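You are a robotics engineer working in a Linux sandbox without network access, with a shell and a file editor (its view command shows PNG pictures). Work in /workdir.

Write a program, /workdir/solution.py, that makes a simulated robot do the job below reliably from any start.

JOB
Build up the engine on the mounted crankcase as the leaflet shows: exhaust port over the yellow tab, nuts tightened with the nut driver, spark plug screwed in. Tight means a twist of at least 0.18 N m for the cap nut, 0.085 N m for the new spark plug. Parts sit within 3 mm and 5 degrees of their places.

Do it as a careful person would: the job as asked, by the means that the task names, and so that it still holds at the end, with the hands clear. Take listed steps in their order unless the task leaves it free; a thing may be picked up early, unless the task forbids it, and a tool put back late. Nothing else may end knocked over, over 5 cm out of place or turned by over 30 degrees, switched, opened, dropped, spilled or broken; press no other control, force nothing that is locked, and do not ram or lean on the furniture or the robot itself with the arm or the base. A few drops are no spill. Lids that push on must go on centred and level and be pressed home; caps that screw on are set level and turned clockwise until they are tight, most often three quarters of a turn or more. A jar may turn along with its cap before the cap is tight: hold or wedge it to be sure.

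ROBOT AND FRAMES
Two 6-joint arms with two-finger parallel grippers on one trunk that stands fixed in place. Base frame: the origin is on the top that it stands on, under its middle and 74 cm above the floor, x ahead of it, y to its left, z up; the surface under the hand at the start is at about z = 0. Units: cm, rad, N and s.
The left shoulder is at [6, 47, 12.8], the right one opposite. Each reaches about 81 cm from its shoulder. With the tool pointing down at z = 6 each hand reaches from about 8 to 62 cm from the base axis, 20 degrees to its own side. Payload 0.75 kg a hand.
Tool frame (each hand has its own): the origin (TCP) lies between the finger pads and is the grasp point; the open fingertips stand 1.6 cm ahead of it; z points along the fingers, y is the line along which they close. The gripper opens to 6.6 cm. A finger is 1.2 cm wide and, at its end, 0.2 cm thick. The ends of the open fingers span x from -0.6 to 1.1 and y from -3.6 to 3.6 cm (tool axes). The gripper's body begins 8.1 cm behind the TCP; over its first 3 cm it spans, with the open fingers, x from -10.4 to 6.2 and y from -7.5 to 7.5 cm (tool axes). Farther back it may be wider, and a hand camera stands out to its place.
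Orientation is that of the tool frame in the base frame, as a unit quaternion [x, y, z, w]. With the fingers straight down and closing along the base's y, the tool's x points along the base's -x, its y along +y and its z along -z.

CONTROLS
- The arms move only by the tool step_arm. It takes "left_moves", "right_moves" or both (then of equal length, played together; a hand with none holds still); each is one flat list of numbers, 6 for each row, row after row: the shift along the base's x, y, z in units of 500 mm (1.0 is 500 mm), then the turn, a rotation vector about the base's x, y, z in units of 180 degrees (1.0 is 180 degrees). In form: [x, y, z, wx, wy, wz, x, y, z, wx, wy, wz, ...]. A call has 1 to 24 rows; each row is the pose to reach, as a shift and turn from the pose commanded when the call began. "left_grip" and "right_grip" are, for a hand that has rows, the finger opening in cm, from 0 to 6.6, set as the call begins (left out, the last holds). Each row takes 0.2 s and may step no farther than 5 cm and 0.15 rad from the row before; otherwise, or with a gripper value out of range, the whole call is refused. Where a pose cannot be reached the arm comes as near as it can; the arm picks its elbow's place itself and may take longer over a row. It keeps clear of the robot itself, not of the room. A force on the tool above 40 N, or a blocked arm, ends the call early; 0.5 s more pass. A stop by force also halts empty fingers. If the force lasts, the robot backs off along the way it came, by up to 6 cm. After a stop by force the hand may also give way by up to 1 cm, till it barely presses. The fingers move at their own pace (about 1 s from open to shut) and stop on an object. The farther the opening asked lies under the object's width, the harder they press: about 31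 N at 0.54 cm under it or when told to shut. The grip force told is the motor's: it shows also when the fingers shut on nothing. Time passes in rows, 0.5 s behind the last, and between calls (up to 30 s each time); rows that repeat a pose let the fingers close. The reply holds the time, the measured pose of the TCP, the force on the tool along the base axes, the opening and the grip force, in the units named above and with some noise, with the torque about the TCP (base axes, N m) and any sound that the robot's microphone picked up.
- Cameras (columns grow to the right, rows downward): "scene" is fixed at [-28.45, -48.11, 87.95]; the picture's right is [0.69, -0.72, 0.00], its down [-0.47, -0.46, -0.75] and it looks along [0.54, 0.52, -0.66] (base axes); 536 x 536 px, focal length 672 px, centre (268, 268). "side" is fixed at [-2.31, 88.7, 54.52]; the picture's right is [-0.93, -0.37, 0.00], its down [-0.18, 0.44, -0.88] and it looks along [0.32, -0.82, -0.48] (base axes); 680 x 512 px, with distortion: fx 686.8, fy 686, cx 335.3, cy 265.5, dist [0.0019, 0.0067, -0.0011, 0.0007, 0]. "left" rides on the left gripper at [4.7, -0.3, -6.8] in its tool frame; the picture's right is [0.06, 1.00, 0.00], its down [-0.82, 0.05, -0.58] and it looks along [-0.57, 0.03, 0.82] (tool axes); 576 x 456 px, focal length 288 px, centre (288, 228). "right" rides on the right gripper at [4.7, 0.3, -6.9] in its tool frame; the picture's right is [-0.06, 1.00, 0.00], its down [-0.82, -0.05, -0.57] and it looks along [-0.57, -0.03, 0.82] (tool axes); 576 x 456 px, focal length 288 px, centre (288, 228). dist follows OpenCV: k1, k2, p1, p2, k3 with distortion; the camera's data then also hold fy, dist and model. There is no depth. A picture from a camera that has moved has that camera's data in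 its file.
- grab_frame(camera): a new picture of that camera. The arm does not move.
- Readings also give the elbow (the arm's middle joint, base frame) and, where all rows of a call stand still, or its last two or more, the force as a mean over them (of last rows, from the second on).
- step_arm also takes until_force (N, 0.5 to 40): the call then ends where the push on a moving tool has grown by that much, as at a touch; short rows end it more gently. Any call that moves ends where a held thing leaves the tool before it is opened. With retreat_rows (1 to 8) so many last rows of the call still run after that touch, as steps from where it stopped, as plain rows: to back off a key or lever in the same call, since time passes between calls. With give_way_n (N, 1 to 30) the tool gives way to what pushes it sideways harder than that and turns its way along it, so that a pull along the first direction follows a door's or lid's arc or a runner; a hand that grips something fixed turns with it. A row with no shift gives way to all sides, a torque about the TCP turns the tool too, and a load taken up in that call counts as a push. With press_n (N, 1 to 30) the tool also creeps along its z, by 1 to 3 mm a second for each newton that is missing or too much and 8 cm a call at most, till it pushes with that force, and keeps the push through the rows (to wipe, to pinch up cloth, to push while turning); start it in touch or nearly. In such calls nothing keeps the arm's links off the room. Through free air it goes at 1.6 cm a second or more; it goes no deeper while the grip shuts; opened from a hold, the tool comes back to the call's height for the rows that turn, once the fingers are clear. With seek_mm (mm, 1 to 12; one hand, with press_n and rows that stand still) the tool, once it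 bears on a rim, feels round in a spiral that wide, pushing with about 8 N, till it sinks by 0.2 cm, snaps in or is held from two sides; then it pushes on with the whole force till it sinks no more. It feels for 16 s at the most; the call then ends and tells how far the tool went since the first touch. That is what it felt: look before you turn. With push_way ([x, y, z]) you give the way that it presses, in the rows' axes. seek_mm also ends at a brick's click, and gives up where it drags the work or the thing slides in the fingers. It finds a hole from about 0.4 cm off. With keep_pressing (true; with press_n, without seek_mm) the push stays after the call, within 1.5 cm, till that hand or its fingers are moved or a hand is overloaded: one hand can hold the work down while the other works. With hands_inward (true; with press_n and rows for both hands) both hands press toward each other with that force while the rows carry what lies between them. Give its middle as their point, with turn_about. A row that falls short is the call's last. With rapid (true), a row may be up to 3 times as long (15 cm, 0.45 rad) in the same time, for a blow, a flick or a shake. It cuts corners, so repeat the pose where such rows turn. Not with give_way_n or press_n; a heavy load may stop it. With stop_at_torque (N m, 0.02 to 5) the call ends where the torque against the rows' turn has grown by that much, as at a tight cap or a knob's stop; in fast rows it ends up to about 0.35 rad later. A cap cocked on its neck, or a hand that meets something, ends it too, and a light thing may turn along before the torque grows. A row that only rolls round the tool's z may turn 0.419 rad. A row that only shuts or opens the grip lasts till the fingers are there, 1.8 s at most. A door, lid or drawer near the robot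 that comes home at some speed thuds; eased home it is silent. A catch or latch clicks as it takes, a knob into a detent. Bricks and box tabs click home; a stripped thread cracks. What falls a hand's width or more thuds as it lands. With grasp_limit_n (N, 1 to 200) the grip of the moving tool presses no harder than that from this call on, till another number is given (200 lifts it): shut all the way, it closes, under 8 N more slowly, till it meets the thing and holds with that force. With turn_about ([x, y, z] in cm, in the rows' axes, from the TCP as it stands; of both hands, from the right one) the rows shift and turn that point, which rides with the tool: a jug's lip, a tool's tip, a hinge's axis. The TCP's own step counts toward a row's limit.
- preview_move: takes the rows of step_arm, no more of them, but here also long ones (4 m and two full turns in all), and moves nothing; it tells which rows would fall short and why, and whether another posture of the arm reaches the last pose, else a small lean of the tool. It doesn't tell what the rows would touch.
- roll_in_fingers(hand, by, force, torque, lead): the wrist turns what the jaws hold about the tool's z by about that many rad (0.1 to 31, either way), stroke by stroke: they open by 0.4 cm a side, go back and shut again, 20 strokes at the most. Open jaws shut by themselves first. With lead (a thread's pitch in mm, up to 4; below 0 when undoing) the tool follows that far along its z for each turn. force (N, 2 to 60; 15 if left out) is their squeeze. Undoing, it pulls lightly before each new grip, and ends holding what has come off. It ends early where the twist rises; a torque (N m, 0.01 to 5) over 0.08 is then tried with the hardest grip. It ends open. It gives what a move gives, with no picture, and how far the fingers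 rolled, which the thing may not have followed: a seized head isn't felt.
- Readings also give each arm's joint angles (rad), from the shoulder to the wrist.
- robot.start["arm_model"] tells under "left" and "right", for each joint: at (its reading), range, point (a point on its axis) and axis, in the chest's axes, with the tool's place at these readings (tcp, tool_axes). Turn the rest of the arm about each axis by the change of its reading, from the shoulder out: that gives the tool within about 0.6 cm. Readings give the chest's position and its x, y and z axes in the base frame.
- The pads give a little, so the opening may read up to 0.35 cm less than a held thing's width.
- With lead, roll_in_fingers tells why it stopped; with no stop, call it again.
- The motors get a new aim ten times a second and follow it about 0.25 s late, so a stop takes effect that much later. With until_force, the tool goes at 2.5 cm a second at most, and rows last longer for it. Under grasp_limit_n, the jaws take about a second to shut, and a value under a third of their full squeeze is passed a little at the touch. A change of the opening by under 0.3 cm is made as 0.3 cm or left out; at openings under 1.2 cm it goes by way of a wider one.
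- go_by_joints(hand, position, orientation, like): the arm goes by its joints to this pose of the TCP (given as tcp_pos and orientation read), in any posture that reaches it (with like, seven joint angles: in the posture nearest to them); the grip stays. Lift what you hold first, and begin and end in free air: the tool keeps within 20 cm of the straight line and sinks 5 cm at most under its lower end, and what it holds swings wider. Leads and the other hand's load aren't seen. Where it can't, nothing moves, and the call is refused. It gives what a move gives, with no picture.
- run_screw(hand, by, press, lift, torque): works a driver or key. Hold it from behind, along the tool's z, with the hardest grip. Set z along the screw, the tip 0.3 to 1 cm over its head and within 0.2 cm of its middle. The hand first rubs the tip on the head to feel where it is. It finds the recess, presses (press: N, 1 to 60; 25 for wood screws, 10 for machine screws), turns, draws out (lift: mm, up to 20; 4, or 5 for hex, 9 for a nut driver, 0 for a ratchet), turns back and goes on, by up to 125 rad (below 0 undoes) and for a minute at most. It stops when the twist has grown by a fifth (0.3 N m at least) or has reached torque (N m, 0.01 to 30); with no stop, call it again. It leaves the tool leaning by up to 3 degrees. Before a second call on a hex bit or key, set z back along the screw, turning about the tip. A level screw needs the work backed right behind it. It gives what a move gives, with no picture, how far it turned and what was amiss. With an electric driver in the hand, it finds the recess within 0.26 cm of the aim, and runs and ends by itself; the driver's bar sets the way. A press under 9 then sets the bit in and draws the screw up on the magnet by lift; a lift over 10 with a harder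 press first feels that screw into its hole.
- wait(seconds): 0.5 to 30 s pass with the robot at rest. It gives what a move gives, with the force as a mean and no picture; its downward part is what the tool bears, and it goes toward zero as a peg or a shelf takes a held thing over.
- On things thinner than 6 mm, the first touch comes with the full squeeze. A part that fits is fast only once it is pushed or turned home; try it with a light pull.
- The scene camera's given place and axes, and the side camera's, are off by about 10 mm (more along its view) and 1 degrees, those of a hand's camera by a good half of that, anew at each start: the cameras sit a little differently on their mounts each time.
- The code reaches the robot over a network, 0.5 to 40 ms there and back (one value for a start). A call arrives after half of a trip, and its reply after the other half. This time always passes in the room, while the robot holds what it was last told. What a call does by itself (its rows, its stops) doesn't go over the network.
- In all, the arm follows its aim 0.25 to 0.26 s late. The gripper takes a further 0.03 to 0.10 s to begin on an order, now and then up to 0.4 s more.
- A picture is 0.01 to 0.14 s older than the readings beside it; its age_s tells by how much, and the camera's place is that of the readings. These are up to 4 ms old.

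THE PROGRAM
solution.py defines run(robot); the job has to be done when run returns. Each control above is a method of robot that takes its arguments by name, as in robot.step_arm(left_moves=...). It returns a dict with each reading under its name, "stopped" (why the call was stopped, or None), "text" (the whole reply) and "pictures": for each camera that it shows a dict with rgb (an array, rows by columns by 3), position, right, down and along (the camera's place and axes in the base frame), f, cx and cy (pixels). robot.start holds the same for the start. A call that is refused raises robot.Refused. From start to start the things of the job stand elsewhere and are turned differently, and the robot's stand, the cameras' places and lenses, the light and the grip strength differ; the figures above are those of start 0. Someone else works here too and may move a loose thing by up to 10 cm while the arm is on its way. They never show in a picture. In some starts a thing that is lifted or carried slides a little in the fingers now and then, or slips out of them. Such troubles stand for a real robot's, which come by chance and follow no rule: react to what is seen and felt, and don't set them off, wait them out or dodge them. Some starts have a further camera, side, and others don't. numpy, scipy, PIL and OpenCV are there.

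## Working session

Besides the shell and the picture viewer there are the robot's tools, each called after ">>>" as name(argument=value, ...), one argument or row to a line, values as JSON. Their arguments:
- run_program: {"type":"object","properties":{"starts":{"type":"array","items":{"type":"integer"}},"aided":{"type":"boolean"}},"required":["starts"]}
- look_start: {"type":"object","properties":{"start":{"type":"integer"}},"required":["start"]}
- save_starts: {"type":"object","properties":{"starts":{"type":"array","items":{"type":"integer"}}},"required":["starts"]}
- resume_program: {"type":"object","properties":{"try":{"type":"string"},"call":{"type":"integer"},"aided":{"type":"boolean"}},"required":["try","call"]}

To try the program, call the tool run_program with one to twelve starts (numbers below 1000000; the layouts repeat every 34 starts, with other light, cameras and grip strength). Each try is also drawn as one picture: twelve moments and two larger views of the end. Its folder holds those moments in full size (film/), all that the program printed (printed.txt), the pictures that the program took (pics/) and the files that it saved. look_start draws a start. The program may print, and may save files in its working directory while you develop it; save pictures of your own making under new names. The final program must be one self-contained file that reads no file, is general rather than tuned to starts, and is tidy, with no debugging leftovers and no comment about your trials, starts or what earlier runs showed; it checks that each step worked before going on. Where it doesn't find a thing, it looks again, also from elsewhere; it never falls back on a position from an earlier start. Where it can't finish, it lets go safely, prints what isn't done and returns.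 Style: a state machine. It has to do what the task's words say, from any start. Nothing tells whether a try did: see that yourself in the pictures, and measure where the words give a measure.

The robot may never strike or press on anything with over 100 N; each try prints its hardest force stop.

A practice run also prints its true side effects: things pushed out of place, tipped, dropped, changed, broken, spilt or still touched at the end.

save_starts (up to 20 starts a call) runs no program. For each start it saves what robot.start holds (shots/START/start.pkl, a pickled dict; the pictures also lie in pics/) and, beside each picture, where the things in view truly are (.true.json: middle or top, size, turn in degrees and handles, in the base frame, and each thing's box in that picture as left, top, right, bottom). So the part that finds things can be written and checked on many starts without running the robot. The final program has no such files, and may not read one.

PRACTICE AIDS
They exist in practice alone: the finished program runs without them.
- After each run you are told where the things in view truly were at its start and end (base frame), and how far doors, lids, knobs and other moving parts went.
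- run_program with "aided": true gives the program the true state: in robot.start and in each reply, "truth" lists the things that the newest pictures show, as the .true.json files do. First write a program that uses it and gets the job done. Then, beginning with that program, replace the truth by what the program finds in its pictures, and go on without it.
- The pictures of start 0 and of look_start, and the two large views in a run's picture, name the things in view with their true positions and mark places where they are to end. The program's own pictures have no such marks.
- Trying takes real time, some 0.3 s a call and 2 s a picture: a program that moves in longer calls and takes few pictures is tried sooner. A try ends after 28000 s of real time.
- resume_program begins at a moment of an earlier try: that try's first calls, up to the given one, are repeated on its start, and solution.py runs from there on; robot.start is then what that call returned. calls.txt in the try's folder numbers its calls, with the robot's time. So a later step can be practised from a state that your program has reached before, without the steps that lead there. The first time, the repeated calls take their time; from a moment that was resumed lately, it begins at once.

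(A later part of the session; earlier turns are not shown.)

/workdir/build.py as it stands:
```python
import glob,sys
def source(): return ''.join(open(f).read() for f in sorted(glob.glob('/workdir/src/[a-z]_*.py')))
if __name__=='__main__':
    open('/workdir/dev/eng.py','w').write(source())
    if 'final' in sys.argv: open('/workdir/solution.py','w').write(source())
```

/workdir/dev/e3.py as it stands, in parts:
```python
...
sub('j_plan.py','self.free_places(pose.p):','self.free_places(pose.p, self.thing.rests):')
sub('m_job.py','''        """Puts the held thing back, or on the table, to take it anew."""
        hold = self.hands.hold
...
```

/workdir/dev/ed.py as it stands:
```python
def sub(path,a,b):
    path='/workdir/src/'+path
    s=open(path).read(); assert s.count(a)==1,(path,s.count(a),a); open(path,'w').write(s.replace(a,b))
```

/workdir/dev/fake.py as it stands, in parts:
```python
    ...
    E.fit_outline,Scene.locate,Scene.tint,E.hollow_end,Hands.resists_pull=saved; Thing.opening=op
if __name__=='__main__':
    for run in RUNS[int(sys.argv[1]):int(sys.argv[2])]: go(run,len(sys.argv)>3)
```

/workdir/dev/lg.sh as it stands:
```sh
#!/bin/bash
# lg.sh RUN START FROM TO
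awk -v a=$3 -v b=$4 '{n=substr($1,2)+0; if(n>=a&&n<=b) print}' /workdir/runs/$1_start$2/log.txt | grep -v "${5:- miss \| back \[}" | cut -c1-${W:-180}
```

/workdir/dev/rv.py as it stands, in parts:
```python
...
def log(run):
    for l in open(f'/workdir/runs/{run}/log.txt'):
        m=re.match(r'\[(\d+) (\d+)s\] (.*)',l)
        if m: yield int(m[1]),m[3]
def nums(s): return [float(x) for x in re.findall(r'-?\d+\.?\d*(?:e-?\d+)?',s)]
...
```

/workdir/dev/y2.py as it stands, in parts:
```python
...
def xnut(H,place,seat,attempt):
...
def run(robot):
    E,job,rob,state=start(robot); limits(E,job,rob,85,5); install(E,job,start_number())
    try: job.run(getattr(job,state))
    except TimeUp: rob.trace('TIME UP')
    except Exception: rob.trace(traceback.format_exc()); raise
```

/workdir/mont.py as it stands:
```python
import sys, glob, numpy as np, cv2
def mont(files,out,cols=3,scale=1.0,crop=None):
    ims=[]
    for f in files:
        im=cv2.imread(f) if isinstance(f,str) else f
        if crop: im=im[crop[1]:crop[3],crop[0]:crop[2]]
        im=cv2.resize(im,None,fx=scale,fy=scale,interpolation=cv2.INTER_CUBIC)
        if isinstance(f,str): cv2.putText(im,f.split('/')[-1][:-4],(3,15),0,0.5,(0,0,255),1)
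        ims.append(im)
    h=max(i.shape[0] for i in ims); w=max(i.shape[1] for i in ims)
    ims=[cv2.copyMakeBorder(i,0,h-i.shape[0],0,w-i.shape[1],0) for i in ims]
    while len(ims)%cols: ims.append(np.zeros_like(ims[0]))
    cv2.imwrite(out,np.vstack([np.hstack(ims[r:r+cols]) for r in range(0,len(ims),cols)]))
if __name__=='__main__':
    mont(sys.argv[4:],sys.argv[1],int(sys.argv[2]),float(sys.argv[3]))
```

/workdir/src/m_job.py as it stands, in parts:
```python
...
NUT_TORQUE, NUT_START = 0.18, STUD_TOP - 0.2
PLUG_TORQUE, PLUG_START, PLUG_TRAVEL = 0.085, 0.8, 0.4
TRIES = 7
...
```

```bash
cd /workdir/dev; sed -i 's/install(E,job,start_number())/install(E,job,int(100*robot.start["left_tcp_pos"][0]))/' y2.py; python3 - <<'EOF'
from ed import sub
sub('m_job.py','0.085, 0.8, 0.4','0.085, 0.7, 0.5')
EOF
cd ..; python3 build.py; cat > solution.py <<'EOF'
import sys; sys.path.insert(0,"/workdir/dev")
from y2 import run
EOF
```

```text
(no output)
```

>>> run_program(
  starts=[3,4,6,7,9,12,14,18,24,25,30,32],
  aided=true,
)

```text
start 3: the program ran to its end; ended at 1807 s after 1194 calls; force stops 0; side effects: none; picture: runs/018_start3/film.png
truly, at the start (base frame, cm): green base gasket middle [39.0, 33.4, 1.6], turned -121.0 degrees; finned cylinder barrel middle [35.7, 8.4, 2.7], turned 10.0 degrees; copper head gasket middle [34.1, 25.2, 1.6], turned -121.0 degrees; cylinder head middle [15.5, 16.4, 1.3], turned 13.0 degrees; cap nut middle [32.1, -27.3, 2.3], turned -102.0 degrees; cap nut middle [26.8, -26.4, 0.7], turned 136.0 degrees; cap nut middle [40.8, -8.9, 0.7], turned 7.0 degrees; cap nut middle [23.7, -5.8, 0.7], turned 46.0 degrees; new spark plug middle [15.8, -5.5, 1.0], turned -148.0 degrees; peg board middle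 [36.3, -22.5, 1.0], turned -102.0 degrees; gasket rest middle [36.6, 29.3, 0.8], turned -121.0 degrees; teal nut driver middle [28.9, -46.3, 8.5], turned -91.0 degrees; engine leaflet middle [62.0, -8.0, 13.3], turned -93.0 degrees; nut driver stand middle [28.9, -46.3, 2.0], turned -91.0 degrees
truly, at the end (base frame, cm): green base gasket middle [32.0, -2.9, 9.9], turned 90.0 degrees; finned cylinder barrel middle [31.5, -3.0, 12.6], turned -90.0 degrees; copper head gasket middle [32.0, -3.0, 15.4], turned 0.0 degrees; cylinder head middle [32.0, -3.0, 16.8], turned -91.0 degrees; cap nut middle [34.2, -5.1, 17.4], turned -142.0 degrees; cap nut middle [34.2, -0.8, 18.1], turned 78.0 degrees; cap nut middle [29.9, -5.1, 18.1], turned 109.0 degrees; cap nut middle [29.9, -0.8, 18.1], turned 79.0 degrees; new spark plug middle [32.0, -3.0, 19.8], turned -61.0 degrees; teal nut driver middle [28.9, -46.3, 8.5], turned 29.0 degrees; nut driver stand middle [28.8, -46.3, 2.0], turned -91.0 degrees; gasket rest middle [36.6, 29.3, 0.8], turned -121.0 degrees; peg board middle [36.3, -22.5, 1.0], turned -101.0 degrees
Done: fit the base gasket.
Done: fit the barrel.
Done: fit the head gasket.
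Done: fit the head.
Done: start cap nut 1.
Done: start cap nut 2.
Done: start cap nut 3.
Done: start cap nut 4.
Done: tighten cap nut 1.
Done: tighten cap nut 2.
Done: tighten cap nut 3.
Done: tighten cap nut 4.
Trouble: the driver's stand is not where it was.
Trouble: the driver's stand is not where it was.
Trouble: the driver's stand is not where it was.
Done: put the driver back.
Done: screw in the spark plug.
The engine is built.

start 4: the program ran to its end; ended at 2037 s after 1420 calls; force stops 0; side effects: none; picture: runs/018_start4/film.png
truly, at the start (base frame, cm): green base gasket middle [35.0, 30.5, 1.6], turned -105.0 degrees; finned cylinder barrel middle [15.6, 29.7, 2.7], turned -70.0 degrees; copper head gasket middle [32.5, 21.3, 1.6], turned -105.0 degrees; cylinder head middle [38.1, 10.6, 1.3], turned 74.0 degrees; cap nut middle [30.6, 0.2, 0.7], turned 29.0 degrees; cap nut middle [26.4, -0.6, 1.5], turned 142.0 degrees; cap nut middle [9.3, 3.3, 0.7], turned 83.0 degrees; cap nut middle [29.9, -15.0, 2.3], turned -23.0 degrees; new spark plug middle [30.5, -29.1, 1.0], turned 166.0 degrees; gasket rest middle [33.8, 25.9, 0.8], turned -105.0 degrees; peg board middle [25.4, -14.8, 1.0], turned -68.0 degrees; engine leaflet middle [54.4, 5.3, 13.3], turned -91.0 degrees
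truly, at the end (base frame, cm): green base gasket middle [22.1, 2.0, 9.9], turned 90.0 degrees; finned cylinder barrel middle [21.4, 2.1, 12.6], turned -90.0 degrees; copper head gasket middle [22.1, 2.0, 15.4], turned 0.0 degrees; cylinder head middle [22.0, 2.0, 16.8], turned -1.0 degrees; cap nut middle [24.1, 4.2, 18.1], turned -43.0 degrees; cap nut middle [24.2, -0.1, 17.4], turned 145.0 degrees; cap nut middle [19.8, 4.2, 18.1], turned 60.0 degrees; cap nut middle [19.9, -0.1, 18.1], turned -43.0 degrees; new spark plug middle [22.0, 2.0, 19.8], turned -136.0 degrees; teal nut driver middle [39.3, -42.8, 8.5], turned 158.0 degrees; peg board middle [25.4, -14.8, 1.0], turned -68.0 degrees; nut driver stand middle [39.2, -42.9, 2.0], turned -112.0 degrees; engine leaflet middle [54.4, 5.3, 13.3], turned -91.0 degrees; gasket rest middle [33.8, 25.9, 0.8], turned -105.0 degrees
Done: fit the base gasket.
Done: fit the barrel.
Done: fit the head gasket.
Done: fit the head.
Done: start cap nut 1.
Done: start cap nut 2.
Done: start cap nut 3.
Done: start cap nut 4.
Done: tighten cap nut 1.
Done: tighten cap nut 2.
Done: tighten cap nut 3.
Done: tighten cap nut 4.
Trouble: the nut driver does not go into its place.
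Trouble: the driver's stand is not where it was.
Trouble: the driver's stand is not where it was.
Done: put the driver back.

start 6: the program ran to its end; ended at 1562 s after 1075 calls; force stops 0; side effects: none; picture: runs/018_start6/film.png
truly, at the start (base frame, cm): green base gasket middle [26.4, 30.5, 1.6], turned -84.0 degrees; finned cylinder barrel middle [8.6, -7.8, 2.7], turned 79.0 degrees; copper head gasket middle [27.5, 21.0, 1.6], turned -84.0 degrees; cylinder head middle [22.0, 4.5, 1.3], turned -36.0 degrees; cap nut middle [11.6, -1.1, 0.7], turned 60.0 degrees; cap nut middle [17.6, -35.2, 0.7], turned -6.0 degrees; cap nut middle [38.8, -12.4, 0.7], turned 176.0 degrees; cap nut middle [26.9, -4.8, 1.5], turned 161.0 degrees; new spark plug middle [9.6, -20.1, 1.0], turned -72.0 degrees; gasket rest middle [27.0, 25.7, 0.8], turned -84.0 degrees; engine leaflet middle [53.6, -2.3, 13.3], turned -87.0 degrees; peg board middle [26.0, -35.0, 1.0], turned -90.0 degrees; teal nut driver middle [38.7, -44.8, 8.5], turned -61.0 degrees
truly, at the end (base frame, cm): green base gasket middle [22.1, -8.0, 9.9], turned 90.0 degrees; finned cylinder barrel middle [21.4, -8.0, 12.6], turned -90.0 degrees; copper head gasket middle [22.0, -8.0, 15.4], turned -89.0 degrees; cylinder head middle [22.0, -8.0, 16.8], turned -1.0 degrees; cap nut middle [24.2, -10.1, 17.4], turned -26.0 degrees; cap nut middle [19.9, -5.8, 18.1], turned 169.0 degrees; cap nut middle [19.9, -10.1, 18.1], turned 32.0 degrees; cap nut middle [24.2, -5.8, 18.1], turned -28.0 degrees; new spark plug middle [22.0, -8.0, 19.8], turned 89.0 degrees; teal nut driver middle [37.9, -44.8, 8.5], turned -2.0 degrees; nut driver stand middle [38.0, -44.9, 2.0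], turned -61.0 degrees; peg board middle [26.0, -35.0, 1.0], turned -90.0 degrees; gasket rest middle [27.0, 25.8, 0.8], turned -84.0 degrees
Done: fit the base gasket.
Done: fit the barrel.
Done: fit the head gasket.
Done: fit the head.
Done: start cap nut 1.
Done: start cap nut 2.
Done: start cap nut 3.
Done: start cap nut 4.
Done: tighten cap nut 1.
Done: tighten cap nut 2.
Done: tighten cap nut 3.
Done: tighten cap nut 4.
Done: put the driver back.
Done: screw in the spark plug.
The engine is built.

start 7: the program ran to its end; ended at 1997 s after 1356 calls; force stops 0; side effects: none; picture: runs/018_start7/film.png
truly, at the start (base frame, cm): green base gasket middle [29.3, 39.0, 1.6], turned -51.0 degrees; finned cylinder barrel middle [46.1, 4.5, 2.7], turned -79.0 degrees; copper head gasket middle [35.3, 31.5, 1.6], turned -51.0 degrees; cylinder head middle [10.6, 29.6, 1.3], turned 30.0 degrees; cap nut middle [36.1, -6.0, 0.7], turned -52.0 degrees; cap nut middle [27.0, 12.3, 1.5], turned -165.0 degrees; cap nut middle [26.7, -6.6, 0.7], turned -43.0 degrees; cap nut middle [40.4, -25.2, 0.7], turned -136.0 degrees; new spark plug middle [51.1, -7.7, 1.0], turned 57.0 degrees; teal nut driver middle [36.7, -40.3, 8.5], turned -107.0 degrees; nut driver stand middle [36.7, -40.3, 2.0], turned -107.0 degrees; gasket rest middle [32.3, 35.3, 0.8], turned -51.0 degrees; peg board middle [33.7, -24.2, 1.0], turned -68.0 degrees; engine leaflet middle [66.8, 16.3, 13.3], turned -90.0 degrees
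truly, at the end (base frame, cm): green base gasket middle [32.0, 6.9, 9.9], turned 180.0 degrees; finned cylinder barrel middle [31.5, 7.0, 12.6], turned -90.0 degrees; copper head gasket middle [32.1, 7.0, 15.4], turned 0.0 degrees; cylinder head middle [32.0, 7.1, 16.8], turned 90.0 degrees; cap nut middle [34.2, 9.1, 18.1], turned -145.0 degrees; cap nut middle [34.2, 4.8, 17.4], turned 84.0 degrees; cap nut middle [29.8, 9.2, 18.1], turned -85.0 degrees; cap nut middle [29.9, 4.9, 18.1], turned -145.0 degrees; new spark plug middle [32.0, 7.0, 19.8], turned -59.0 degrees; nut driver stand middle [36.4, -40.6, 2.0], turned -107.0 degrees; gasket rest middle [32.3, 35.3, 0.8], turned -51.0 degrees; peg board middle [33.7, -24.2, 1.0], turned -68.0 degrees; teal nut driver middle [15.3, -25.0, 1.3], turned -88.0 degrees
Done: fit the base gasket.
Done: fit the barrel.
Done: fit the head gasket.
Done: fit the head.
Done: start cap nut 1.
Done: start cap nut 2.
Done: start cap nut 3.
Done: start cap nut 4.
Done: tighten cap nut 1.
Done: tighten cap nut 2.
Done: tighten cap nut 3.
Done: tighten cap nut 4.
Trouble: the driver's stand is not where it was.
Trouble: the driver's stand is not where it was.
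Trouble: the driver's stand is not where it was.
Trouble: the driver's stand is not where it was.
Trouble: the nut driver can't be put in its place as it is held.
Done: screw in the spark plug.
Not done: put the driver back.

start 9: the program ran to its end; ended at 1856 s after 1237 calls; force stops 0; side effects: none; picture: runs/018_start9/film.png
truly, at the start (base frame, cm): green base gasket middle [22.8, 26.0, 1.6], turned -70.0 degrees; finned cylinder barrel middle [37.0, 16.7, 2.7], turned -4.0 degrees; copper head gasket middle [26.1, 17.0, 1.6], turned -70.0 degrees; cylinder head middle [9.4, 21.7, 1.3], turned -160.0 degrees; cap nut middle [31.0, -13.3, 0.7], turned 126.0 degrees; cap nut middle [32.5, 0.2, 1.5], turned 87.0 degrees; cap nut middle [15.2, -5.5, 0.7], turned -146.0 degrees; cap nut middle [40.5, -13.1, 0.7], turned -8.0 degrees; new spark plug middle [32.2, -7.5, 1.0], turned 142.0 degrees; gasket rest middle [24.5, 21.5, 0.8], turned -70.0 degrees; peg board middle [31.0, -25.0, 1.0], turned -90.0 degrees; engine leaflet middle [57.3, 5.8, 13.3], turned -99.0 degrees; teal nut driver middle [36.4, -42.9, 8.5], turned -104.0 degrees
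truly, at the end (base frame, cm): green base gasket middle [27.0, 2.0, 9.9], turned 180.0 degrees; finned cylinder barrel middle [26.5, 2.0, 12.6], turned -90.0 degrees; copper head gasket middle [27.0, 2.0, 15.4], turned 0.0 degrees; cylinder head middle [27.0, 2.1, 16.8], turned 0.0 degrees; cap nut middle [29.1, 4.2, 18.1], turned -71.0 degrees; cap nut middle [29.2, -0.2, 17.4], turned 82.0 degrees; cap nut middle [24.9, 4.1, 18.1], turned -148.0 degrees; cap nut middle [24.8, -0.2, 18.1], turned 49.0 degrees; new spark plug middle [27.0, 2.1, 19.8], turned -89.0 degrees; teal nut driver middle [36.6, -42.9, 8.5], turned 106.0 degrees; nut driver stand middle [36.5, -42.9, 2.0], turned -104.0 degrees; peg board middle [31.0, -25.0, 1.0], turned -90.0 degrees; gasket rest middle [24.5, 21.5, 0.8], turned -70.0 degrees
Done: fit the base gasket.
Done: fit the barrel.
Done: fit the head gasket.
Done: fit the head.
Done: start cap nut 1.
Done: start cap nut 2.
Done: start cap nut 3.
Done: start cap nut 4.
Done: tighten cap nut 1.
Done: tighten cap nut 2.
Done: tighten cap nut 3.
Done: tighten cap nut 4.
Done: put the driver back.
Done: screw in the spark plug.
The engine is built.

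start 12: the program ran to its end; ended at 1913 s after 1310 calls; force stops 1, the hardest at 40 N; side effects: none; picture: runs/018_start12/film.png
truly, at the start (base frame, cm): green base gasket middle [34.7, 29.3, 1.6], turned -90.0 degrees; finned cylinder barrel middle [37.7, -15.2, 2.7], turned 165.0 degrees; copper head gasket middle [34.7, 19.7, 1.6], turned -90.0 degrees; cylinder head middle [37.0, 6.3, 1.3], turned -96.0 degrees; cap nut middle [23.4, -29.4, 0.7], turned 18.0 degrees; cap nut middle [28.1, -32.9, 2.3], turned -130.0 degrees; cap nut middle [19.0, -24.3, 0.7], turned -74.0 degrees; cap nut middle [27.4, -20.6, 0.7], turned 18.0 degrees; new spark plug middle [16.6, -4.0, 1.0], turned 161.0 degrees; gasket rest middle [34.7, 24.5, 0.8], turned -90.0 degrees; peg board middle [31.0, -30.0, 1.0], turned -90.0 degrees; engine leaflet middle [56.9, 2.2, 13.3], turned -93.0 degrees; teal nut driver middle [32.4, -44.5, 8.5], turned -100.0 degrees; nut driver stand middle [32.4, -44.5, 2.0], turned -100.0 degrees
truly, at the end (base frame, cm): green base gasket middle [27.0, -3.0, 9.9], turned 90.0 degrees; finned cylinder barrel middle [26.4, -3.0, 12.6], turned -90.0 degrees; copper head gasket middle [27.0, -3.0, 15.4], turned 90.0 degrees; cylinder head middle [27.0, -2.9, 16.8], turned 0.0 degrees; cap nut middle [29.2, -0.9, 18.1], turned -26.0 degrees; cap nut middle [29.2, -5.2, 17.4], turned -165.0 degrees; cap nut middle [24.9, -0.9, 18.1], turned -133.0 degrees; cap nut middle [24.9, -5.1, 18.0], turned -177.0 degrees; new spark plug middle [27.0, -2.9, 19.8], turned -78.0 degrees; teal nut driver middle [32.4, -44.6, 8.5], turned 110.0 degrees; nut driver stand middle [32.4, -44.6, 2.0], turned -100.0 degrees; peg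 board middle [31.0, -30.0, 1.0], turned -90.0 degrees; gasket rest middle [34.7, 24.5, 0.8], turned -90.0 degrees
Done: fit the base gasket.
Done: fit the barrel.
Trouble: the left arm was stopped on its way.
Done: fit the head gasket.
Done: fit the head.
Done: start cap nut 1.
Done: start cap nut 2.
Done: start cap nut 3.
Done: start cap nut 4.
Trouble: the nut driver does not go into its place.
Done: tighten cap nut 1.
Done: tighten cap nut 2.
Done: tighten cap nut 3.
Done: tighten cap nut 4.
Done: put the driver back.
Done: screw in the spark plug.
The engine is built.

start 14: the program ran to its end; ended at 895 s after 490 calls; force stops 0; side effects: none; picture: runs/018_start14/film.png
truly, at the start (base frame, cm): green base gasket middle [44.3, 40.0, 1.6], turned -108.0 degrees; finned cylinder barrel middle [46.4, 5.7, 2.7], turned -9.0 degrees; copper head gasket middle [41.3, 30.9, 1.6], turned -108.0 degrees; cylinder head middle [20.4, 20.3, 1.3], turned 67.0 degrees; cap nut middle [44.3, -31.4, 0.7], turned -108.0 degrees; cap nut middle [24.1, -23.4, 0.7], turned -179.0 degrees; cap nut middle [24.7, -8.2, 0.7], turned -146.0 degrees; cap nut middle [27.1, -7.8, 0.7], turned -89.0 degrees; new spark plug middle [23.1, -12.3, 1.0], turned -7.0 degrees; peg board middle [36.0, -25.0, 1.0], turned -90.0 degrees; gasket rest middle [42.8, 35.5, 0.8], turned -108.0 degrees; teal nut driver middle [47.3, -39.5, 8.5], turned -82.0 degrees; engine leaflet middle [66.2, 5.2, 13.3], turned -92.0 degrees
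truly, at the end (base frame, cm): green base gasket middle [32.1, 2.0, 9.9], turned -90.0 degrees; finned cylinder barrel middle [31.4, 2.0, 12.6], turned -90.0 degrees; copper head gasket middle [32.0, 2.0, 15.4], turned -90.0 degrees; cylinder head middle [32.0, 2.0, 16.8], turned -2.0 degrees; cap nut middle [34.1, 4.1, 18.1], turned 15.0 degrees; cap nut middle [29.8, -0.1, 18.1], turned 90.0 degrees; cap nut middle [18.1, 0.0, 0.7], turned -90.0 degrees; cap nut middle [27.1, -7.8, 0.7], turned -89.0 degrees; new spark plug middle [32.0, 2.0, 19.8], turned 108.0 degrees; teal nut driver middle [47.3, -39.5, 8.5], turned -82.0 degrees; nut driver stand middle [47.3, -39.5, 2.0], turned -82.0 degrees; gasket rest middle [42.8, 35.5, 0.8], turned -108.0 degrees; peg board middle [36.0, -25.0, 1.0], turned -90.0 degrees
Done: fit the base gasket.
Done: fit the barrel.
Done: fit the head gasket.
Done: fit the head.
Done: start cap nut 1.
Done: start cap nut 2.
Trouble: the cap nut 3 is not where it was.
Trouble: the cap nut 3 is not where it was.
Done: screw in the spark plug.
The engine is built.

start 18: the program ran to its end; ended at 2059 s after 1536 calls; force stops 1, the hardest at 40 N; side effects: nut driver is still touched; picture: runs/018_start18/film.png
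truly, at the start (base frame, cm): green base gasket middle [49.2, 24.2, 1.6], turned -124.0 degrees; finned cylinder barrel middle [10.7, -1.1, 2.7], turned 0.0 degrees; copper head gasket middle [43.8, 16.2, 1.6], turned -124.0 degrees; cylinder head middle [31.9, 28.3, 1.3], turned 6.0 degrees; cap nut middle [43.4, -39.1, 0.7], turned 125.0 degrees; cap nut middle [48.7, 5.5, 0.7], turned 0.0 degrees; cap nut middle [30.5, -26.2, 0.7], turned -65.0 degrees; cap nut middle [46.8, -18.6, 0.7], turned -98.0 degrees; new spark plug middle [19.8, -11.5, 1.0], turned 87.0 degrees; peg board middle [36.5, -27.3, 1.0], turned -91.0 degrees; teal nut driver middle [40.1, -46.0, 8.5], turned -91.0 degrees; nut driver stand middle [40.1, -46.0, 2.0], turned -91.0 degrees; gasket rest middle [46.5, 20.2, 0.8], turned -124.0 degrees
truly, at the end (base frame, cm): green base gasket middle [32.1, -3.0, 9.9], turned -90.0 degrees; finned cylinder barrel middle [31.5, -3.0, 12.6], turned -90.0 degrees; copper head gasket middle [32.0, -3.0, 15.4], turned 0.0 degrees; cylinder head middle [32.0, -2.9, 16.8], turned -90.0 degrees; cap nut middle [34.2, -5.1, 17.4], turned -38.0 degrees; cap nut middle [29.9, -5.1, 18.1], turned -162.0 degrees; cap nut middle [29.9, -0.8, 18.1], turned 138.0 degrees; cap nut middle [34.2, -0.8, 18.1], turned 124.0 degrees; new spark plug middle [19.8, -11.5, 1.0], turned 87.0 degrees; teal nut driver middle [15.5, -22.8, 3.2], turned 77.0 degrees; peg board middle [36.5, -27.3, 1.0], turned -91.0 degrees; nut driver stand middle [40.2, -46.3, 2.0], turned -91.0 degrees
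Done: fit the base gasket.
Done: fit the barrel.
Done: fit the head gasket.
Done: fit the head.
Done: start cap nut 1.
Done: start cap nut 2.
Done: start cap nut 3.
Done: start cap nut 4.
Done: tighten cap nut 1.
Done: tighten cap nut 2.
Done: tighten cap nut 3.
Done: tighten cap nut 4.
Trouble: the nut driver does not go into its place.
Trouble: the nut driver does not go into its place.
Trouble: the driver's stand is not where it was.

start 24: the program ran to its end; ended at 2021 s after 1428 calls; force stops 0; side effects: none; picture: runs/018_start24/film.png
truly, at the start (base frame, cm): green base gasket middle [41.3, 37.1, 1.6], turned -71.0 degrees; finned cylinder barrel middle [43.3, 13.8, 2.7], turned 128.0 degrees; copper head gasket middle [44.3, 28.0, 1.6], turned -71.0 degrees; cylinder head middle [8.7, 25.8, 1.3], turned 59.0 degrees; cap nut middle [31.3, -35.0, 0.7], turned 1.0 degrees; cap nut middle [41.8, -1.0, 0.7], turned -165.0 degrees; cap nut middle [38.1, -13.8, 0.7], turned -179.0 degrees; cap nut middle [23.4, -17.0, 0.7], turned 8.0 degrees; new spark plug middle [42.0, -8.4, 1.0], turned 69.0 degrees; peg board middle [36.0, -25.0, 1.0], turned -90.0 degrees; gasket rest middle [42.8, 32.5, 0.8], turned -71.0 degrees; teal nut driver middle [37.3, -42.7, 8.5], turned -117.0 degrees; engine leaflet middle [65.9, -2.5, 13.3], turned -88.0 degrees
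truly, at the end (base frame, cm): green base gasket middle [32.1, 2.0, 9.9], turned 0.0 degrees; finned cylinder barrel middle [31.5, 2.0, 12.6], turned -90.0 degrees; copper head gasket middle [32.0, 2.0, 15.4], turned 0.0 degrees; cylinder head middle [32.0, 2.0, 16.8], turned -1.0 degrees; cap nut middle [34.2, -0.2, 17.4], turned -154.0 degrees; cap nut middle [29.8, -0.1, 18.0], turned 121.0 degrees; cap nut middle [34.2, 4.1, 18.0], turned 4.0 degrees; cap nut middle [29.9, 4.1, 18.1], turned 90.0 degrees; new spark plug middle [35.3, -8.9, 1.0], turned 137.0 degrees; nut driver stand middle [39.4, -40.2, 2.0], turned -116.0 degrees; teal nut driver middle [26.8, -24.1, 1.3], turned 24.0 degrees; gasket rest middle [42.8, 32.5, 0.8], turned -71.0 degrees; peg board middle [36.1, -25.0, 1.0], turned -90.0 degrees
Done: fit the base gasket.
Done: fit the barrel.
Done: fit the head gasket.
Done: fit the head.
Done: start cap nut 1.
Done: start cap nut 2.
Done: start cap nut 3.
Done: start cap nut 4.
Trouble: the nut driver does not go into its place.
Done: tighten cap nut 1.
Trouble: the nut driver does not go into its place.
Done: tighten cap nut 2.
Done: tighten cap nut 3.
Done: tighten cap nut 4.
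Trouble: the driver's stand is not where it was.
Trouble: the driver's stand is not where it was.
Trouble: the driver's stand is not where it was.
Trouble: the driver's stand is not where it was.
Trouble: the driver's stand is not where it was.
Trouble: the right arm was stopped on its way.
Trouble: no hand can take the spark plug as it lies.
Trouble: no hand can take the spark plug as it lies.

start 25: the program ran to its end; ended at 1777 s after 1192 calls; force stops 0; side effects: none; picture: runs/018_start25/film.png
truly, at the start (base frame, cm): green base gasket middle [41.4, 36.6, 1.6], turned -71.0 degrees; finned cylinder barrel middle [48.4, 1.3, 2.7], turned -145.0 degrees; copper head gasket middle [44.6, 27.5, 1.6], turned -71.0 degrees; cylinder head middle [17.6, 32.1, 1.3], turned -20.0 degrees; cap nut middle [36.7, -2.0, 0.7], turned -110.0 degrees; cap nut middle [21.1, 2.9, 0.7], turned 168.0 degrees; cap nut middle [25.9, -26.2, 0.7], turned 143.0 degrees; cap nut middle [44.3, -19.2, 0.7], turned 41.0 degrees; new spark plug middle [47.7, -10.7, 1.0], turned 6.0 degrees; peg board middle [32.9, -15.1, 1.0], turned -91.0 degrees; gasket rest middle [43.0, 32.1, 0.8], turned -71.0 degrees; teal nut driver middle [49.9, -32.2, 8.5], turned -98.0 degrees; engine leaflet middle [66.5, 17.7, 13.3], turned -88.0 degrees; nut driver stand middle [49.9, -32.2, 2.0], turned -98.0 degrees
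truly, at the end (base frame, cm): green base gasket middle [32.0, 7.0, 9.9], turned 180.0 degrees; finned cylinder barrel middle [31.4, 7.0, 12.6], turned -90.0 degrees; copper head gasket middle [32.0, 7.1, 15.4], turned 89.0 degrees; cylinder head middle [32.0, 7.0, 16.8], turned 89.0 degrees; cap nut middle [29.8, 9.2, 18.1], turned 50.0 degrees; cap nut middle [34.1, 4.9, 17.4], turned -127.0 degrees; cap nut middle [34.1, 9.2, 18.1], turned -162.0 degrees; cap nut middle [29.8, 4.9, 18.1], turned 30.0 degrees; new spark plug middle [32.0, 7.0, 19.8], turned 178.0 degrees; teal nut driver middle [50.1, -32.4, 8.5], turned 22.0 degrees; gasket rest middle [43.0, 32.1, 0.8], turned -71.0 degrees; nut driver stand middle [50.2, -32.4, 2.0], turned -98.0 degrees
Done: fit the base gasket.
Done: fit the barrel.
Done: fit the head gasket.
Done: fit the head.
Done: start cap nut 1.
Done: start cap nut 2.
Done: start cap nut 3.
Done: start cap nut 4.
Done: tighten cap nut 1.
Done: tighten cap nut 2.
Done: tighten cap nut 3.
Done: tighten cap nut 4.
Done: put the driver back.
Done: screw in the spark plug.
The engine is built.

start 30: the program ran to its end; ended at 788 s after 492 calls; force stops 0; side effects: none; picture: runs/018_start30/film.png
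truly, at the start (base frame, cm): green base gasket middle [33.3, 29.6, 1.6], turned -103.0 degrees; finned cylinder barrel middle [16.9, 10.5, 2.7], turned 150.0 degrees; copper head gasket middle [31.1, 20.3, 1.6], turned -103.0 degrees; cylinder head middle [3.3, 20.8, 1.3], turned -165.0 degrees; cap nut middle [18.3, -39.1, 0.7], turned 36.0 degrees; cap nut middle [36.3, -43.9, 0.7], turned -118.0 degrees; cap nut middle [20.2, -22.2, 0.7], turned -90.0 degrees; cap nut middle [35.0, -5.2, 0.7], turned 98.0 degrees; new spark plug middle [7.6, -16.3, 1.0], turned 146.0 degrees; peg board middle [32.6, -38.0, 1.0], turned -114.0 degrees; gasket rest middle [32.2, 24.9, 0.8], turned -103.0 degrees; engine leaflet middle [55.9, -6.4, 13.3], turned -86.0 degrees; teal nut driver middle [28.5, -55.6, 8.5], turned -99.0 degrees
truly, at the end (base frame, cm): green base gasket middle [22.0, -8.0, 9.9], turned 90.0 degrees; finned cylinder barrel middle [21.5, -8.0, 12.6], turned -90.0 degrees; copper head gasket middle [22.0, -8.0, 15.4], turned -90.0 degrees; cylinder head middle [22.0, -8.0, 16.8], turned 90.0 degrees; cap nut middle [18.3, -39.1, 0.7], turned 36.0 degrees; cap nut middle [19.8, -10.2, 18.1], turned -76.0 degrees; cap nut middle [24.1, -5.9, 18.1], turned -165.0 degrees; cap nut middle [19.9, -5.8, 18.1], turned 120.0 degrees; new spark plug middle [21.9, -8.0, 19.8], turned -137.0 degrees; teal nut driver middle [28.5, -55.6, 8.5], turned -99.0 degrees; nut driver stand middle [28.5, -55.6, 2.0], turned -99.0 degrees; peg board middle [32.4, -37.9, 1.0], turned -114.0 degrees; gasket rest middle [32.2, 24.9, 0.8], turned -103.0 degrees
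Done: fit the base gasket.
Done: fit the barrel.
Done: fit the head gasket.
Done: fit the head.
Done: start cap nut 1.
Done: start cap nut 2.
Done: start cap nut 3.
Trouble: the fingers did not close on the cap nut 4 as they should.
Trouble: the fingers did not close on the cap nut 4 as they should.
Trouble: the fingers did not close on the cap nut 4 as they should.
Trouble: the fingers did not close on the cap nut 4 as they should.
Trouble: the fingers did not close on the cap nut 4 as they should.
Done: screw in the spark plug.
The engine is built.

start 32: the program ran to its end; ended at 2118 s after 1482 calls; force stops 0; side effects: none; picture: runs/018_start32/film.png
truly, at the start (base frame, cm): green base gasket middle [37.1, 18.7, 1.6], turned -98.0 degrees; finned cylinder barrel middle [51.4, 23.6, 2.7], turned 29.0 degrees; copper head gasket middle [35.8, 9.2, 1.6], turned -98.0 degrees; cylinder head middle [23.2, 12.9, 1.3], turned -53.0 degrees; cap nut middle [26.3, -12.6, 0.7], turned 68.0 degrees; cap nut middle [18.8, 3.4, 0.7], turned -24.0 degrees; cap nut middle [19.9, -15.7, 0.7], turned 94.0 degrees; cap nut middle [44.4, -11.5, 0.7], turned -166.0 degrees; new spark plug middle [34.0, -14.5, 1.0], turned 111.0 degrees; gasket rest middle [36.5, 13.9, 0.8], turned -98.0 degrees; peg board middle [31.0, -30.0, 1.0], turned -90.0 degrees; engine leaflet middle [56.6, -5.3, 13.3], turned -90.0 degrees; teal nut driver middle [38.3, -49.4, 8.5], turned -83.0 degrees
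truly, at the end (base frame, cm): green base gasket middle [27.0, -3.1, 9.9], turned -90.0 degrees; finned cylinder barrel middle [26.5, -3.0, 12.6], turned -90.0 degrees; copper head gasket middle [27.0, -3.0, 15.4], turned -90.0 degrees; cylinder head middle [27.0, -3.0, 16.8], turned -91.0 degrees; cap nut middle [24.8, -0.9, 18.0], turned 81.0 degrees; cap nut middle [29.2, -5.2, 17.4], turned 170.0 degrees; cap nut middle [29.1, -0.8, 18.1], turned -87.0 degrees; cap nut middle [24.8, -5.2, 17.9], turned 180.0 degrees; new spark plug middle [27.0, -3.0, 19.8], turned 134.0 degrees; gasket rest middle [36.5, 14.0, 0.8], turned -98.0 degrees; engine leaflet middle [56.6, -5.3, 13.3], turned -90.0 degrees; peg board middle [31.0, -30.0, 1.0], turned -90.0 degrees
Done: fit the base gasket.
Done: fit the barrel.
Trouble: the left arm was stopped on its way.
Done: fit the head gasket.
Done: fit the head.
Done: start cap nut 1.
Done: start cap nut 2.
Done: start cap nut 3.
Trouble: the cap nut 4 can't be put in its place as it is held.
Done: start cap nut 4.
Trouble: the nut driver does not go into its place.
Trouble: the nut driver does not go into its place.
Trouble: the nut driver does not go into its place.
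Done: tighten cap nut 1.
Done: tighten cap nut 2.
Trouble: the nut driver does not go into its place.
Done: tighten cap nut 3.
Trouble: the nut driver does not go into its place.
Done: tighten cap nut 4.
Done: put the driver back.
```

```bash
cd /workdir; cat > dev/w9.py <<'EOF'
from rv import *
import collections
R=[]
for run in sorted(glob.glob('/workdir/runs/018_*')):
    run=run.split('/')[-1]; last=None
    for n,l in log(run):
        if l.startswith('XNUT'):
            w=l.split(); v=nums(l[l.index(' z '):])
            last=dict(run=run[9:],n=n,k=int(w[1]),kind=w[2],direct=int(w[3]),z=v[:3],f=v[3],stop=v[4],fit=v[5:8],yaw=v[8],share=v[9],count=v[10],end=v[11:13],pitch=v[13],y=v[14:16],side=w[-1]); R.append(last)
        elif l.startswith('XCH') and last is not None and 'ch' not in last: last['ch']=nums(l)
pickle.dump(R,open('/workdir/dev/xnut.pkl','wb'))
if __name__=='__main__':
    for kind in 'CDEGHB':
        L=[r for r in R if r['kind']==kind]; z=np.array([r['z'] for r in L]); ch=np.array([r.get('ch',[0]*6) for r in L])
        print(kind,len(L),'z1<1.0 %.2f'%(z[:,1]<1.0).mean(),'z0<1.0 %.2f'%(z[:,0]<1.0).mean(),'z2<.7 %.2f'%(z[:,2]<.7).mean(),'pivot rms %.1f'%np.sqrt((ch[:,4]**2).mean()),'stops',sum(r['stop'] for r in L))
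    for d in(0,1):
        L=[r for r in R if r['direct']==d]; z=np.array([r['z'] for r in L]); print('direct',d,len(L),(z[:,2]<.7).mean())
    key=None
    for r in R:
        if (r['run'],r['k'])!=key: key=(r['run'],r['k']); print('\n%3s %d %s p%3.0f'%(*key,r['side'][0],r['pitch']),end=' ')
        print('%s%s %.2f %.2f %.2f%s|'%(r['kind'],'*' if r['direct'] else ' ',*r['z'],'+' if r['z'][2]<.7 else ' '),end='')
EOF
cd dev; python3 w9.py
```

```text
C 40 z1<1.0 0.93 z0<1.0 0.35 z2<.7 0.97 pivot rms 1.5 stops 0.0
D 40 z1<1.0 0.93 z0<1.0 0.25 z2<.7 0.93 pivot rms 1.5 stops 0.0
E 40 z1<1.0 0.93 z0<1.0 0.42 z2<.7 0.95 pivot rms 2.0 stops 0.0
G 40 z1<1.0 0.65 z0<1.0 0.23 z2<.7 0.90 pivot rms 1.8 stops 0.0
H 40 z1<1.0 0.93 z0<1.0 0.35 z2<.7 0.93 pivot rms 1.8 stops 0.0
B 40 z1<1.0 0.65 z0<1.0 0.35 z2<.7 0.72 pivot rms 2.0 stops 0.0
direct 0 141 0.8794326241134752
direct 1 99 0.9292929292929293

 12 0 r p-15 C  1.84 0.79 0.42+|D* 1.88 0.70 0.44+|E  1.07 0.48 0.42+|G* 2.19 0.89 0.65+|H  1.81 0.77 0.35+|B* 1.50 0.72 0.32+|
 12 1 r p-17 D* 1.09 0.79 0.19+|E  1.04 0.44 0.04+|G* 0.74 1.03 0.15+|H  0.84 0.40 0.01+|C* 1.13 0.75 0.21+|B  0.60 0.68 0.29+|
 12 2 r p-17 E  0.73 0.39 0.08+|G* 0.82 0.86 0.32+|H  1.10 0.35 0.02+|C* 1.22 0.71 0.22+|D  1.15 0.64 0.25+|B* 1.27 0.71 -0.09+|
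 12 3 r p-17 G* 1.19 1.07 0.39+|H  1.23 0.67 0.30+|C* 1.33 0.70 0.10+|D  1.27 0.69 0.42+|E* 1.34 0.46 0.36+|B  1.99 1.85 0.38+|
 18 0 r p-16 C  0.90 0.52 0.05+|D* 0.99 0.53 0.12+|E  0.26 0.35 0.22+|G* 0.70 0.82 0.29+|H  0.86 0.56 0.17+|B* 1.08 0.50 0.20+|
 18 1 r p-32 D  1.17 0.49 0.32+|E  0.59 0.31 0.18+|G  1.01 0.68 0.35+|H  1.11 0.62 0.43+|C  0.82 0.51 0.25+|B  0.61 0.60 0.02+|
 18 2 r p-30 E  0.35 0.34 0.34+|G  1.13 0.75 0.21+|H  0.70 0.46 0.18+|C  0.87 0.67 0.09+|D  0.78 0.60 0.10+|B  0.89 0.69 0.27+|
 18 3 r p-29 G  0.79 0.74 0.17+|H  0.72 0.61 0.27+|C  0.92 0.66 0.43+|D  1.16 0.65 0.26+|E  0.44 0.46 0.11+|B  0.58 0.59 0.06+|
 24 0 r p-32 C  2.48 2.43 2.41 |D  2.41 2.38 2.33 |E  2.36 2.31 2.28 |G  2.01 2.00 1.95 |H  1.97 1.89 1.82 |B  1.85 1.84 1.74 |
 24 1 l p-16 D* 0.81 0.67 0.56+|E  1.05 0.54 0.55+|G* 1.99 0.73 0.44+|H  0.62 0.73 0.47+|C* 1.31 0.83 0.44+|B  1.94 1.90 1.84 |
 24 2 l p-17 E  1.10 0.42 0.43+|G* 1.31 1.07 0.38+|H  1.22 0.64 0.25+|C* 1.41 0.73 0.24+|D  1.20 0.69 0.57+|B* 1.42 1.22 1.11 |
 24 3 l p-30 G* 1.34 1.09 1.04 |H  1.24 0.65 0.41+|C* 1.18 1.05 0.59+|D  1.11 0.60 0.40+|E* 1.16 0.46 0.38+|B  1.20 1.28 0.35+|
 25 0 r p-33 C  1.30 0.63 0.56+|D* 1.27 0.72 0.32+|E  1.89 0.49 0.31+|G  1.83 0.93 0.41+|H  1.78 1.47 1.31 |B  0.57 0.71 0.47+|
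 25 1 l p-17 D* 1.12 0.68 0.10+|E  1.05 0.44 0.40+|G* 1.20 1.04 -0.01+|H  0.71 0.62 0.24+|C* 0.95 0.86 -0.14+|B  1.09 0.72 0.37+|
 25 2 l p-16 E  1.99 1.94 0.61+|G* 1.98 0.94 0.41+|H  1.95 0.69 0.41+|C* 1.85 1.79 0.66+|D  1.82 0.55 0.31+|B* 1.78 1.73 1.71 |
 25 3 l p-18 G* 1.23 1.00 0.61+|H  1.05 0.72 0.18+|C* 0.80 0.69 0.06+|D  0.99 0.66 0.35+|E* 0.53 0.49 0.40+|B  0.72 0.78 0.33+|
  3 0 r p-15 C  0.68 0.76 0.10+|D* 0.71 0.74 0.19+|E  0.82 0.09 0.05+|G* 0.99 0.75 0.16+|H  0.67 0.53 0.24+|B* 0.66 0.66 0.22+|
  3 1 r p-32 D* 1.31 0.60 0.29+|E  1.33 0.54 0.01+|G* 1.19 1.00 0.05+|H  0.95 0.63 0.35+|C* 1.03 0.89 0.30+|B  0.90 0.77 0.29+|
  3 2 r p-31 E  1.17 0.68 0.59+|G* 1.22 0.88 0.24+|H  1.44 0.20 0.17+|C* 1.28 0.94 0.35+|D  1.04 0.98 0.31+|B  0.72 0.78 0.32+|
  3 3 r p-33 G* 1.16 1.23 0.13+|H  1.20 0.71 -0.06+|C* 1.40 0.76 0.13+|D  0.79 0.83 0.03+|E* 1.33 0.40 0.22+|B  1.49 1.46 1.40 |
 32 0 r p-16 C  1.33 0.64 0.21+|D* 1.28 0.66 0.36+|E  1.21 0.49 0.35+|G* 1.93 0.87 0.45+|H  1.86 1.82 1.74 |B* 1.82 1.78 1.73 |
 32 1 r p-15 D* 1.16 0.78 0.23+|E  0.56 0.47 -0.01+|G* 1.19 0.88 0.14+|H  1.08 0.50 0.12+|C* 1.12 0.80 0.26+|B  1.12 0.86 0.17+|
 32 2 r p-16 E  1.18 0.40 0.27+|G* 1.15 0.63 0.47+|H  1.16 0.64 0.23+|C* 1.08 0.80 0.03+|D  1.12 0.68 0.21+|B* 1.11 0.73 0.28+|
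 32 3 r p-15 G* 1.45 0.74 0.25+|H  0.82 0.78 0.56+|C* 1.06 0.90 0.55+|D  2.08 2.01 1.90 |E* 1.65 0.50 0.44+|B  1.90 1.90 1.82 |
  4 0 r p-17 C  0.88 0.57 0.18+|D* 1.15 0.60 0.43+|E  1.14 0.25 0.23+|G* 1.26 0.67 0.29+|H  1.02 0.58 0.15+|B* 1.15 0.63 0.50+|
  4 1 l p-17 D* 1.22 0.62 0.29+|E  1.34 0.32 0.06+|G* 1.37 0.79 0.20+|H  1.34 0.62 0.30+|C* 1.36 0.59 0.17+|B  1.37 0.67 0.21+|
  4 2 l p-16 E  0.96 0.37 0.36+|G* 1.13 0.74 0.18+|H  1.19 0.73 0.26+|C* 1.00 0.71 0.29+|D  1.13 0.67 0.30+|B* 1.15 0.66 0.12+|
  4 3 l p-17 G* 1.16 1.12 1.06 |H  1.16 0.76 0.22+|C* 1.22 0.72 0.29+|D  1.22 0.62 0.40+|E* 1.22 0.43 0.42+|B  1.21 1.30 1.13 |
  6 0 r p  0 C  0.78 0.71 0.20+|D* 0.56 0.68 0.29+|E  0.42 0.37 0.13+|G* 0.76 0.60 0.17+|H  0.79 0.60 0.27+|B* 0.77 0.70 0.18+|
  6 1 r p 15 D  1.11 0.76 0.48+|E  0.39 0.42 0.15+|G  0.75 0.75 0.28+|H  1.06 0.61 0.06+|C  0.66 0.62 0.11+|B  1.14 0.69 0.46+|
  6 2 r p-15 E  0.29 0.26 0.27+|G* 0.88 0.70 0.01+|H  0.60 0.35 0.24+|C* 1.16 0.66 0.06+|D  0.53 0.65 0.15+|B* 0.63 0.76 0.33+|
  6 3 r p-17 G* 1.15 0.72 -0.05+|H  0.67 0.67 0.21+|C* 1.16 0.59 0.17+|D  1.08 0.62 0.23+|E* 1.30 0.30 0.14+|B  0.78 0.59 0.11+|
  7 0 r p-30 C  1.15 0.73 0.37+|D* 1.32 0.81 0.41+|E  0.36 0.37 0.28+|G* 1.15 1.17 0.37+|H  0.96 0.74 0.06+|B  1.13 0.86 0.02+|
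  7 1 l p-17 D* 1.32 0.71 0.25+|E  1.13 0.53 0.23+|G* 1.12 1.06 0.16+|H  1.22 0.77 0.13+|C* 1.09 0.74 0.19+|B  1.20 1.08 1.02 |
  7 2 l p-18 E  0.89 0.37 0.12+|G* 1.23 0.87 0.28+|H  1.17 0.71 0.09+|C* 1.18 0.70 0.15+|D  1.21 0.67 0.19+|B* 0.41 0.69 0.04+|
  7 3 l p-17 G* 1.14 1.03 -0.07+|H  1.17 0.61 0.08+|C* 1.24 0.80 0.33+|D  1.17 0.84 0.35+|E* 1.30 0.51 0.27+|B  1.17 1.06 0.25+|
  9 0 r p-24 C  0.57 0.70 0.09+|D* 0.46 0.73 0.04+|E  0.27 0.45 0.15+|G* 0.69 0.77 -0.02+|H  0.55 0.59 0.01+|B* 0.53 0.75 0.02+|
  9 1 l p-15 D* 0.56 0.79 0.06+|E  0.49 0.58 0.20+|G* 1.10 1.14 1.04 |H  1.04 0.82 0.12+|C* 0.96 0.82 0.16+|B  1.07 0.98 0.37+|
  9 2 l p-17 E  0.50 0.57 0.30+|G* 1.16 1.06 0.15+|H  1.12 0.81 0.24+|C* 0.97 0.81 0.25+|D  1.12 0.93 0.45+|B* 1.25 1.11 1.06 |
  9 3 l p-30 G* 1.68 1.07 0.24+|H  1.14 0.91 0.41+|C  1.82 0.99 0.40+|D  1.77 1.77 1.71 |E  1.71 1.33 1.28 |B  1.70 1.69 1.64 |
```

```bash
cd /workdir; n=$(grep -m1 "== take tighten cap nut 1" runs/018_start24/log.txt | tr -d '[' | awk '{print $1}'); W=200 dev/lg.sh 018 24 $n $((n+50)) "xx" | cut -c1-170 | head -90
```

```text
[341 541s]    truth [37.3, -42.7, 8.5] [1.6, 15.4] yaw -117.0 tilt 0 mine [ 37.33 -42.73   8.37]
[341 541s] confirm nut driver 0.778 286.349 tint 1.0 [ 0.06 -0.    0.05] [ 0.02 -0.16  0.12]
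[341 541s] == decide tighten cap nut 1
[341 541s] off seat [  7.61 -42.54 -15.78] [-0.02 -0.04  4.72]
[341 541s] == take tighten cap nut 1
[341 541s] plan right 1.284 2.58 0.0 tilts 29.968 30.0 True
[344 547s]    truth [37.3, -42.7, 8.5] [1.6, 15.4] yaw -117.0 tilt 0 mine [ 37.37 -42.74   8.42]
[344 547s] confirm nut driver 0.838 137.468 tint 1.0 [ 0.06 -0.07  0.03] [-0.14  0.04 -0.29]
[345 548s]    miss [-0.09  0.12  0.04] [ 0.32  0.03 -0.02]
[346 552s]    miss [ 0.04 -0.04  0.02] [ 0.37  0.19 -0.05]
[347 554s] gripped 2.52 2.58 [ 0.06 -0.08  0.24]
[349 555s]    truth [37.4, -43.2, 9.4] [2.4, 16.5] yaw -116.0 tilt 5 mine [ 37.27 -42.82  11.92]
[349 555s] in hand [ 1.82  0.1  -1.25] [-0.66 11.21  0.33] 0.205 35.961 2.52
[349 555s] == put tighten cap nut 1
[349 555s] carry 0.878
[352 560s]    truth [30.1, -0.6, 25.3] [18.2, 32.3] yaw -121.0 tilt 5 mine [29.84 -0.24 27.77]
[352 560s] in hand [ 1.92  0.04 -1.17] [-0.54 13.17  1.03] 0.261 50.685 2.51
[352 560s] head [-0.01 -0.05 -0.02] -0.343 0.785 68.259
[355 563s]    miss [-0.04 -0.15 -0.27] [-0.47  0.25 -0.09]
[356 564s]    miss [-0.04 -0.16 -0.26] [-0.51  0.29 -0.09]
[357 565s]    miss [-0.02 -0.1  -0.26] [-0.33  0.2  -0.22]
[358 566s]    miss [-0.02 -0.1  -0.26] [-0.33  0.2  -0.1 ]
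[359 567s]    miss [ 0.02 -0.08 -0.25] [-0.22 -0.09  0.11]
[362 570s]    regain [-0.03  1.36  0.   -0.78  0.59  0.34]
[363 570s]    anchor [ 0.   -0.01  0.01] [-0.  0. -0.]
[363 570s]    miss [ 0.05 -0.16 -0.79] [-1.02  0.53 -0.43]
[364 572s]    miss [ 0.04 -0.12 -0.78] [-0.8   0.65 -0.27]
[365 572s]    miss [ 0.04 -0.13 -0.78] [-0.84  0.51 -0.2 ]
[366 573s]    miss [ 0.04 -0.14 -0.78] [-0.97  0.37 -0.04]
[367 574s]    miss [ 0.04 -0.14 -0.78] [-0.97  0.37  0.08]
[368 575s] carry 0.878
[370 576s]    truth [30.1, -0.6, 24.4] [17.4, 31.4] yaw -121.0 tilt 4 mine [29.83 -0.18 26.88]
[370 576s] in hand [ 0.98 -0.08 -0.73] [0.82 5.15 1.5 ] 0.24 47.914 2.52
[370 576s] head [-0.01 -0.04 -0.01] -0.493 0.711 71.787
[370 576s] XCH [0. 0. 0.] [0. 0. 0.]
[373 579s]    miss [-0.05 -0.1  -0.22] [-0.42  0.17  0.04]
[374 580s]    miss [ 0.   -0.1  -0.21] [-0.49 -0.12 -0.04]
[375 580s]    miss [ 0.02 -0.08 -0.2 ] [-0.4  -0.19 -0.04]
[376 581s]    miss [ 0.03 -0.09 -0.2 ] [-0.44 -0.17 -0.01]
[377 582s]    miss [ 0.04 -0.09 -0.2 ] [-0.44 -0.17 -0.01]
[380 585s]    miss [ 0.05 -0.19 -0.64] [-0.62  0.39 -0.48]
[381 586s]    miss [ 0.04 -0.2  -0.62] [-0.58  0.42 -0.32]
[382 587s]    miss [ 0.08 -0.21 -0.62] [-0.69 -0.1  -0.28]
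[383 588s]    miss [ 0.12 -0.16 -0.61] [-0.44 -0.34  0.04]
[384 589s]    miss [ 0.11 -0.16 -0.61] [-0.47 -0.29 -0.06]
[385 591s] probe [-0.18  0.4   2.49] asked 0.77 [10.1 14.5 14.1]
[388 598s] probe [-0.2   0.52  2.41] asked 0.3 [-3.8 -3.  15.4]
[388 598s] XNUT 0 C 0 z 2.485 2.434 2.408 f 6.9 stop 0 fit [0. 0. 0.] 0.0 0.0 0.0 end [-0.2   0.52] pitch -32.259 y [-0.88 -0.47] right
[389 599s] carry 0.878
[391 601s]    truth [30.1, -0.5, 25.1] [18.1, 32.1] yaw -121.0 tilt 3 mine [29.8  -0.07 27.48]
[391 601s] in hand [ 2.04  0.05 -1.39] [-0.25 15.08  1.44] 0.259 49.811 2.51
[391 601s] head [-0.03 -0.04 -0.01] -0.457 0.728 61.156
[391 601s] XCH [0. 0. 0.] [0. 0. 0.]
```

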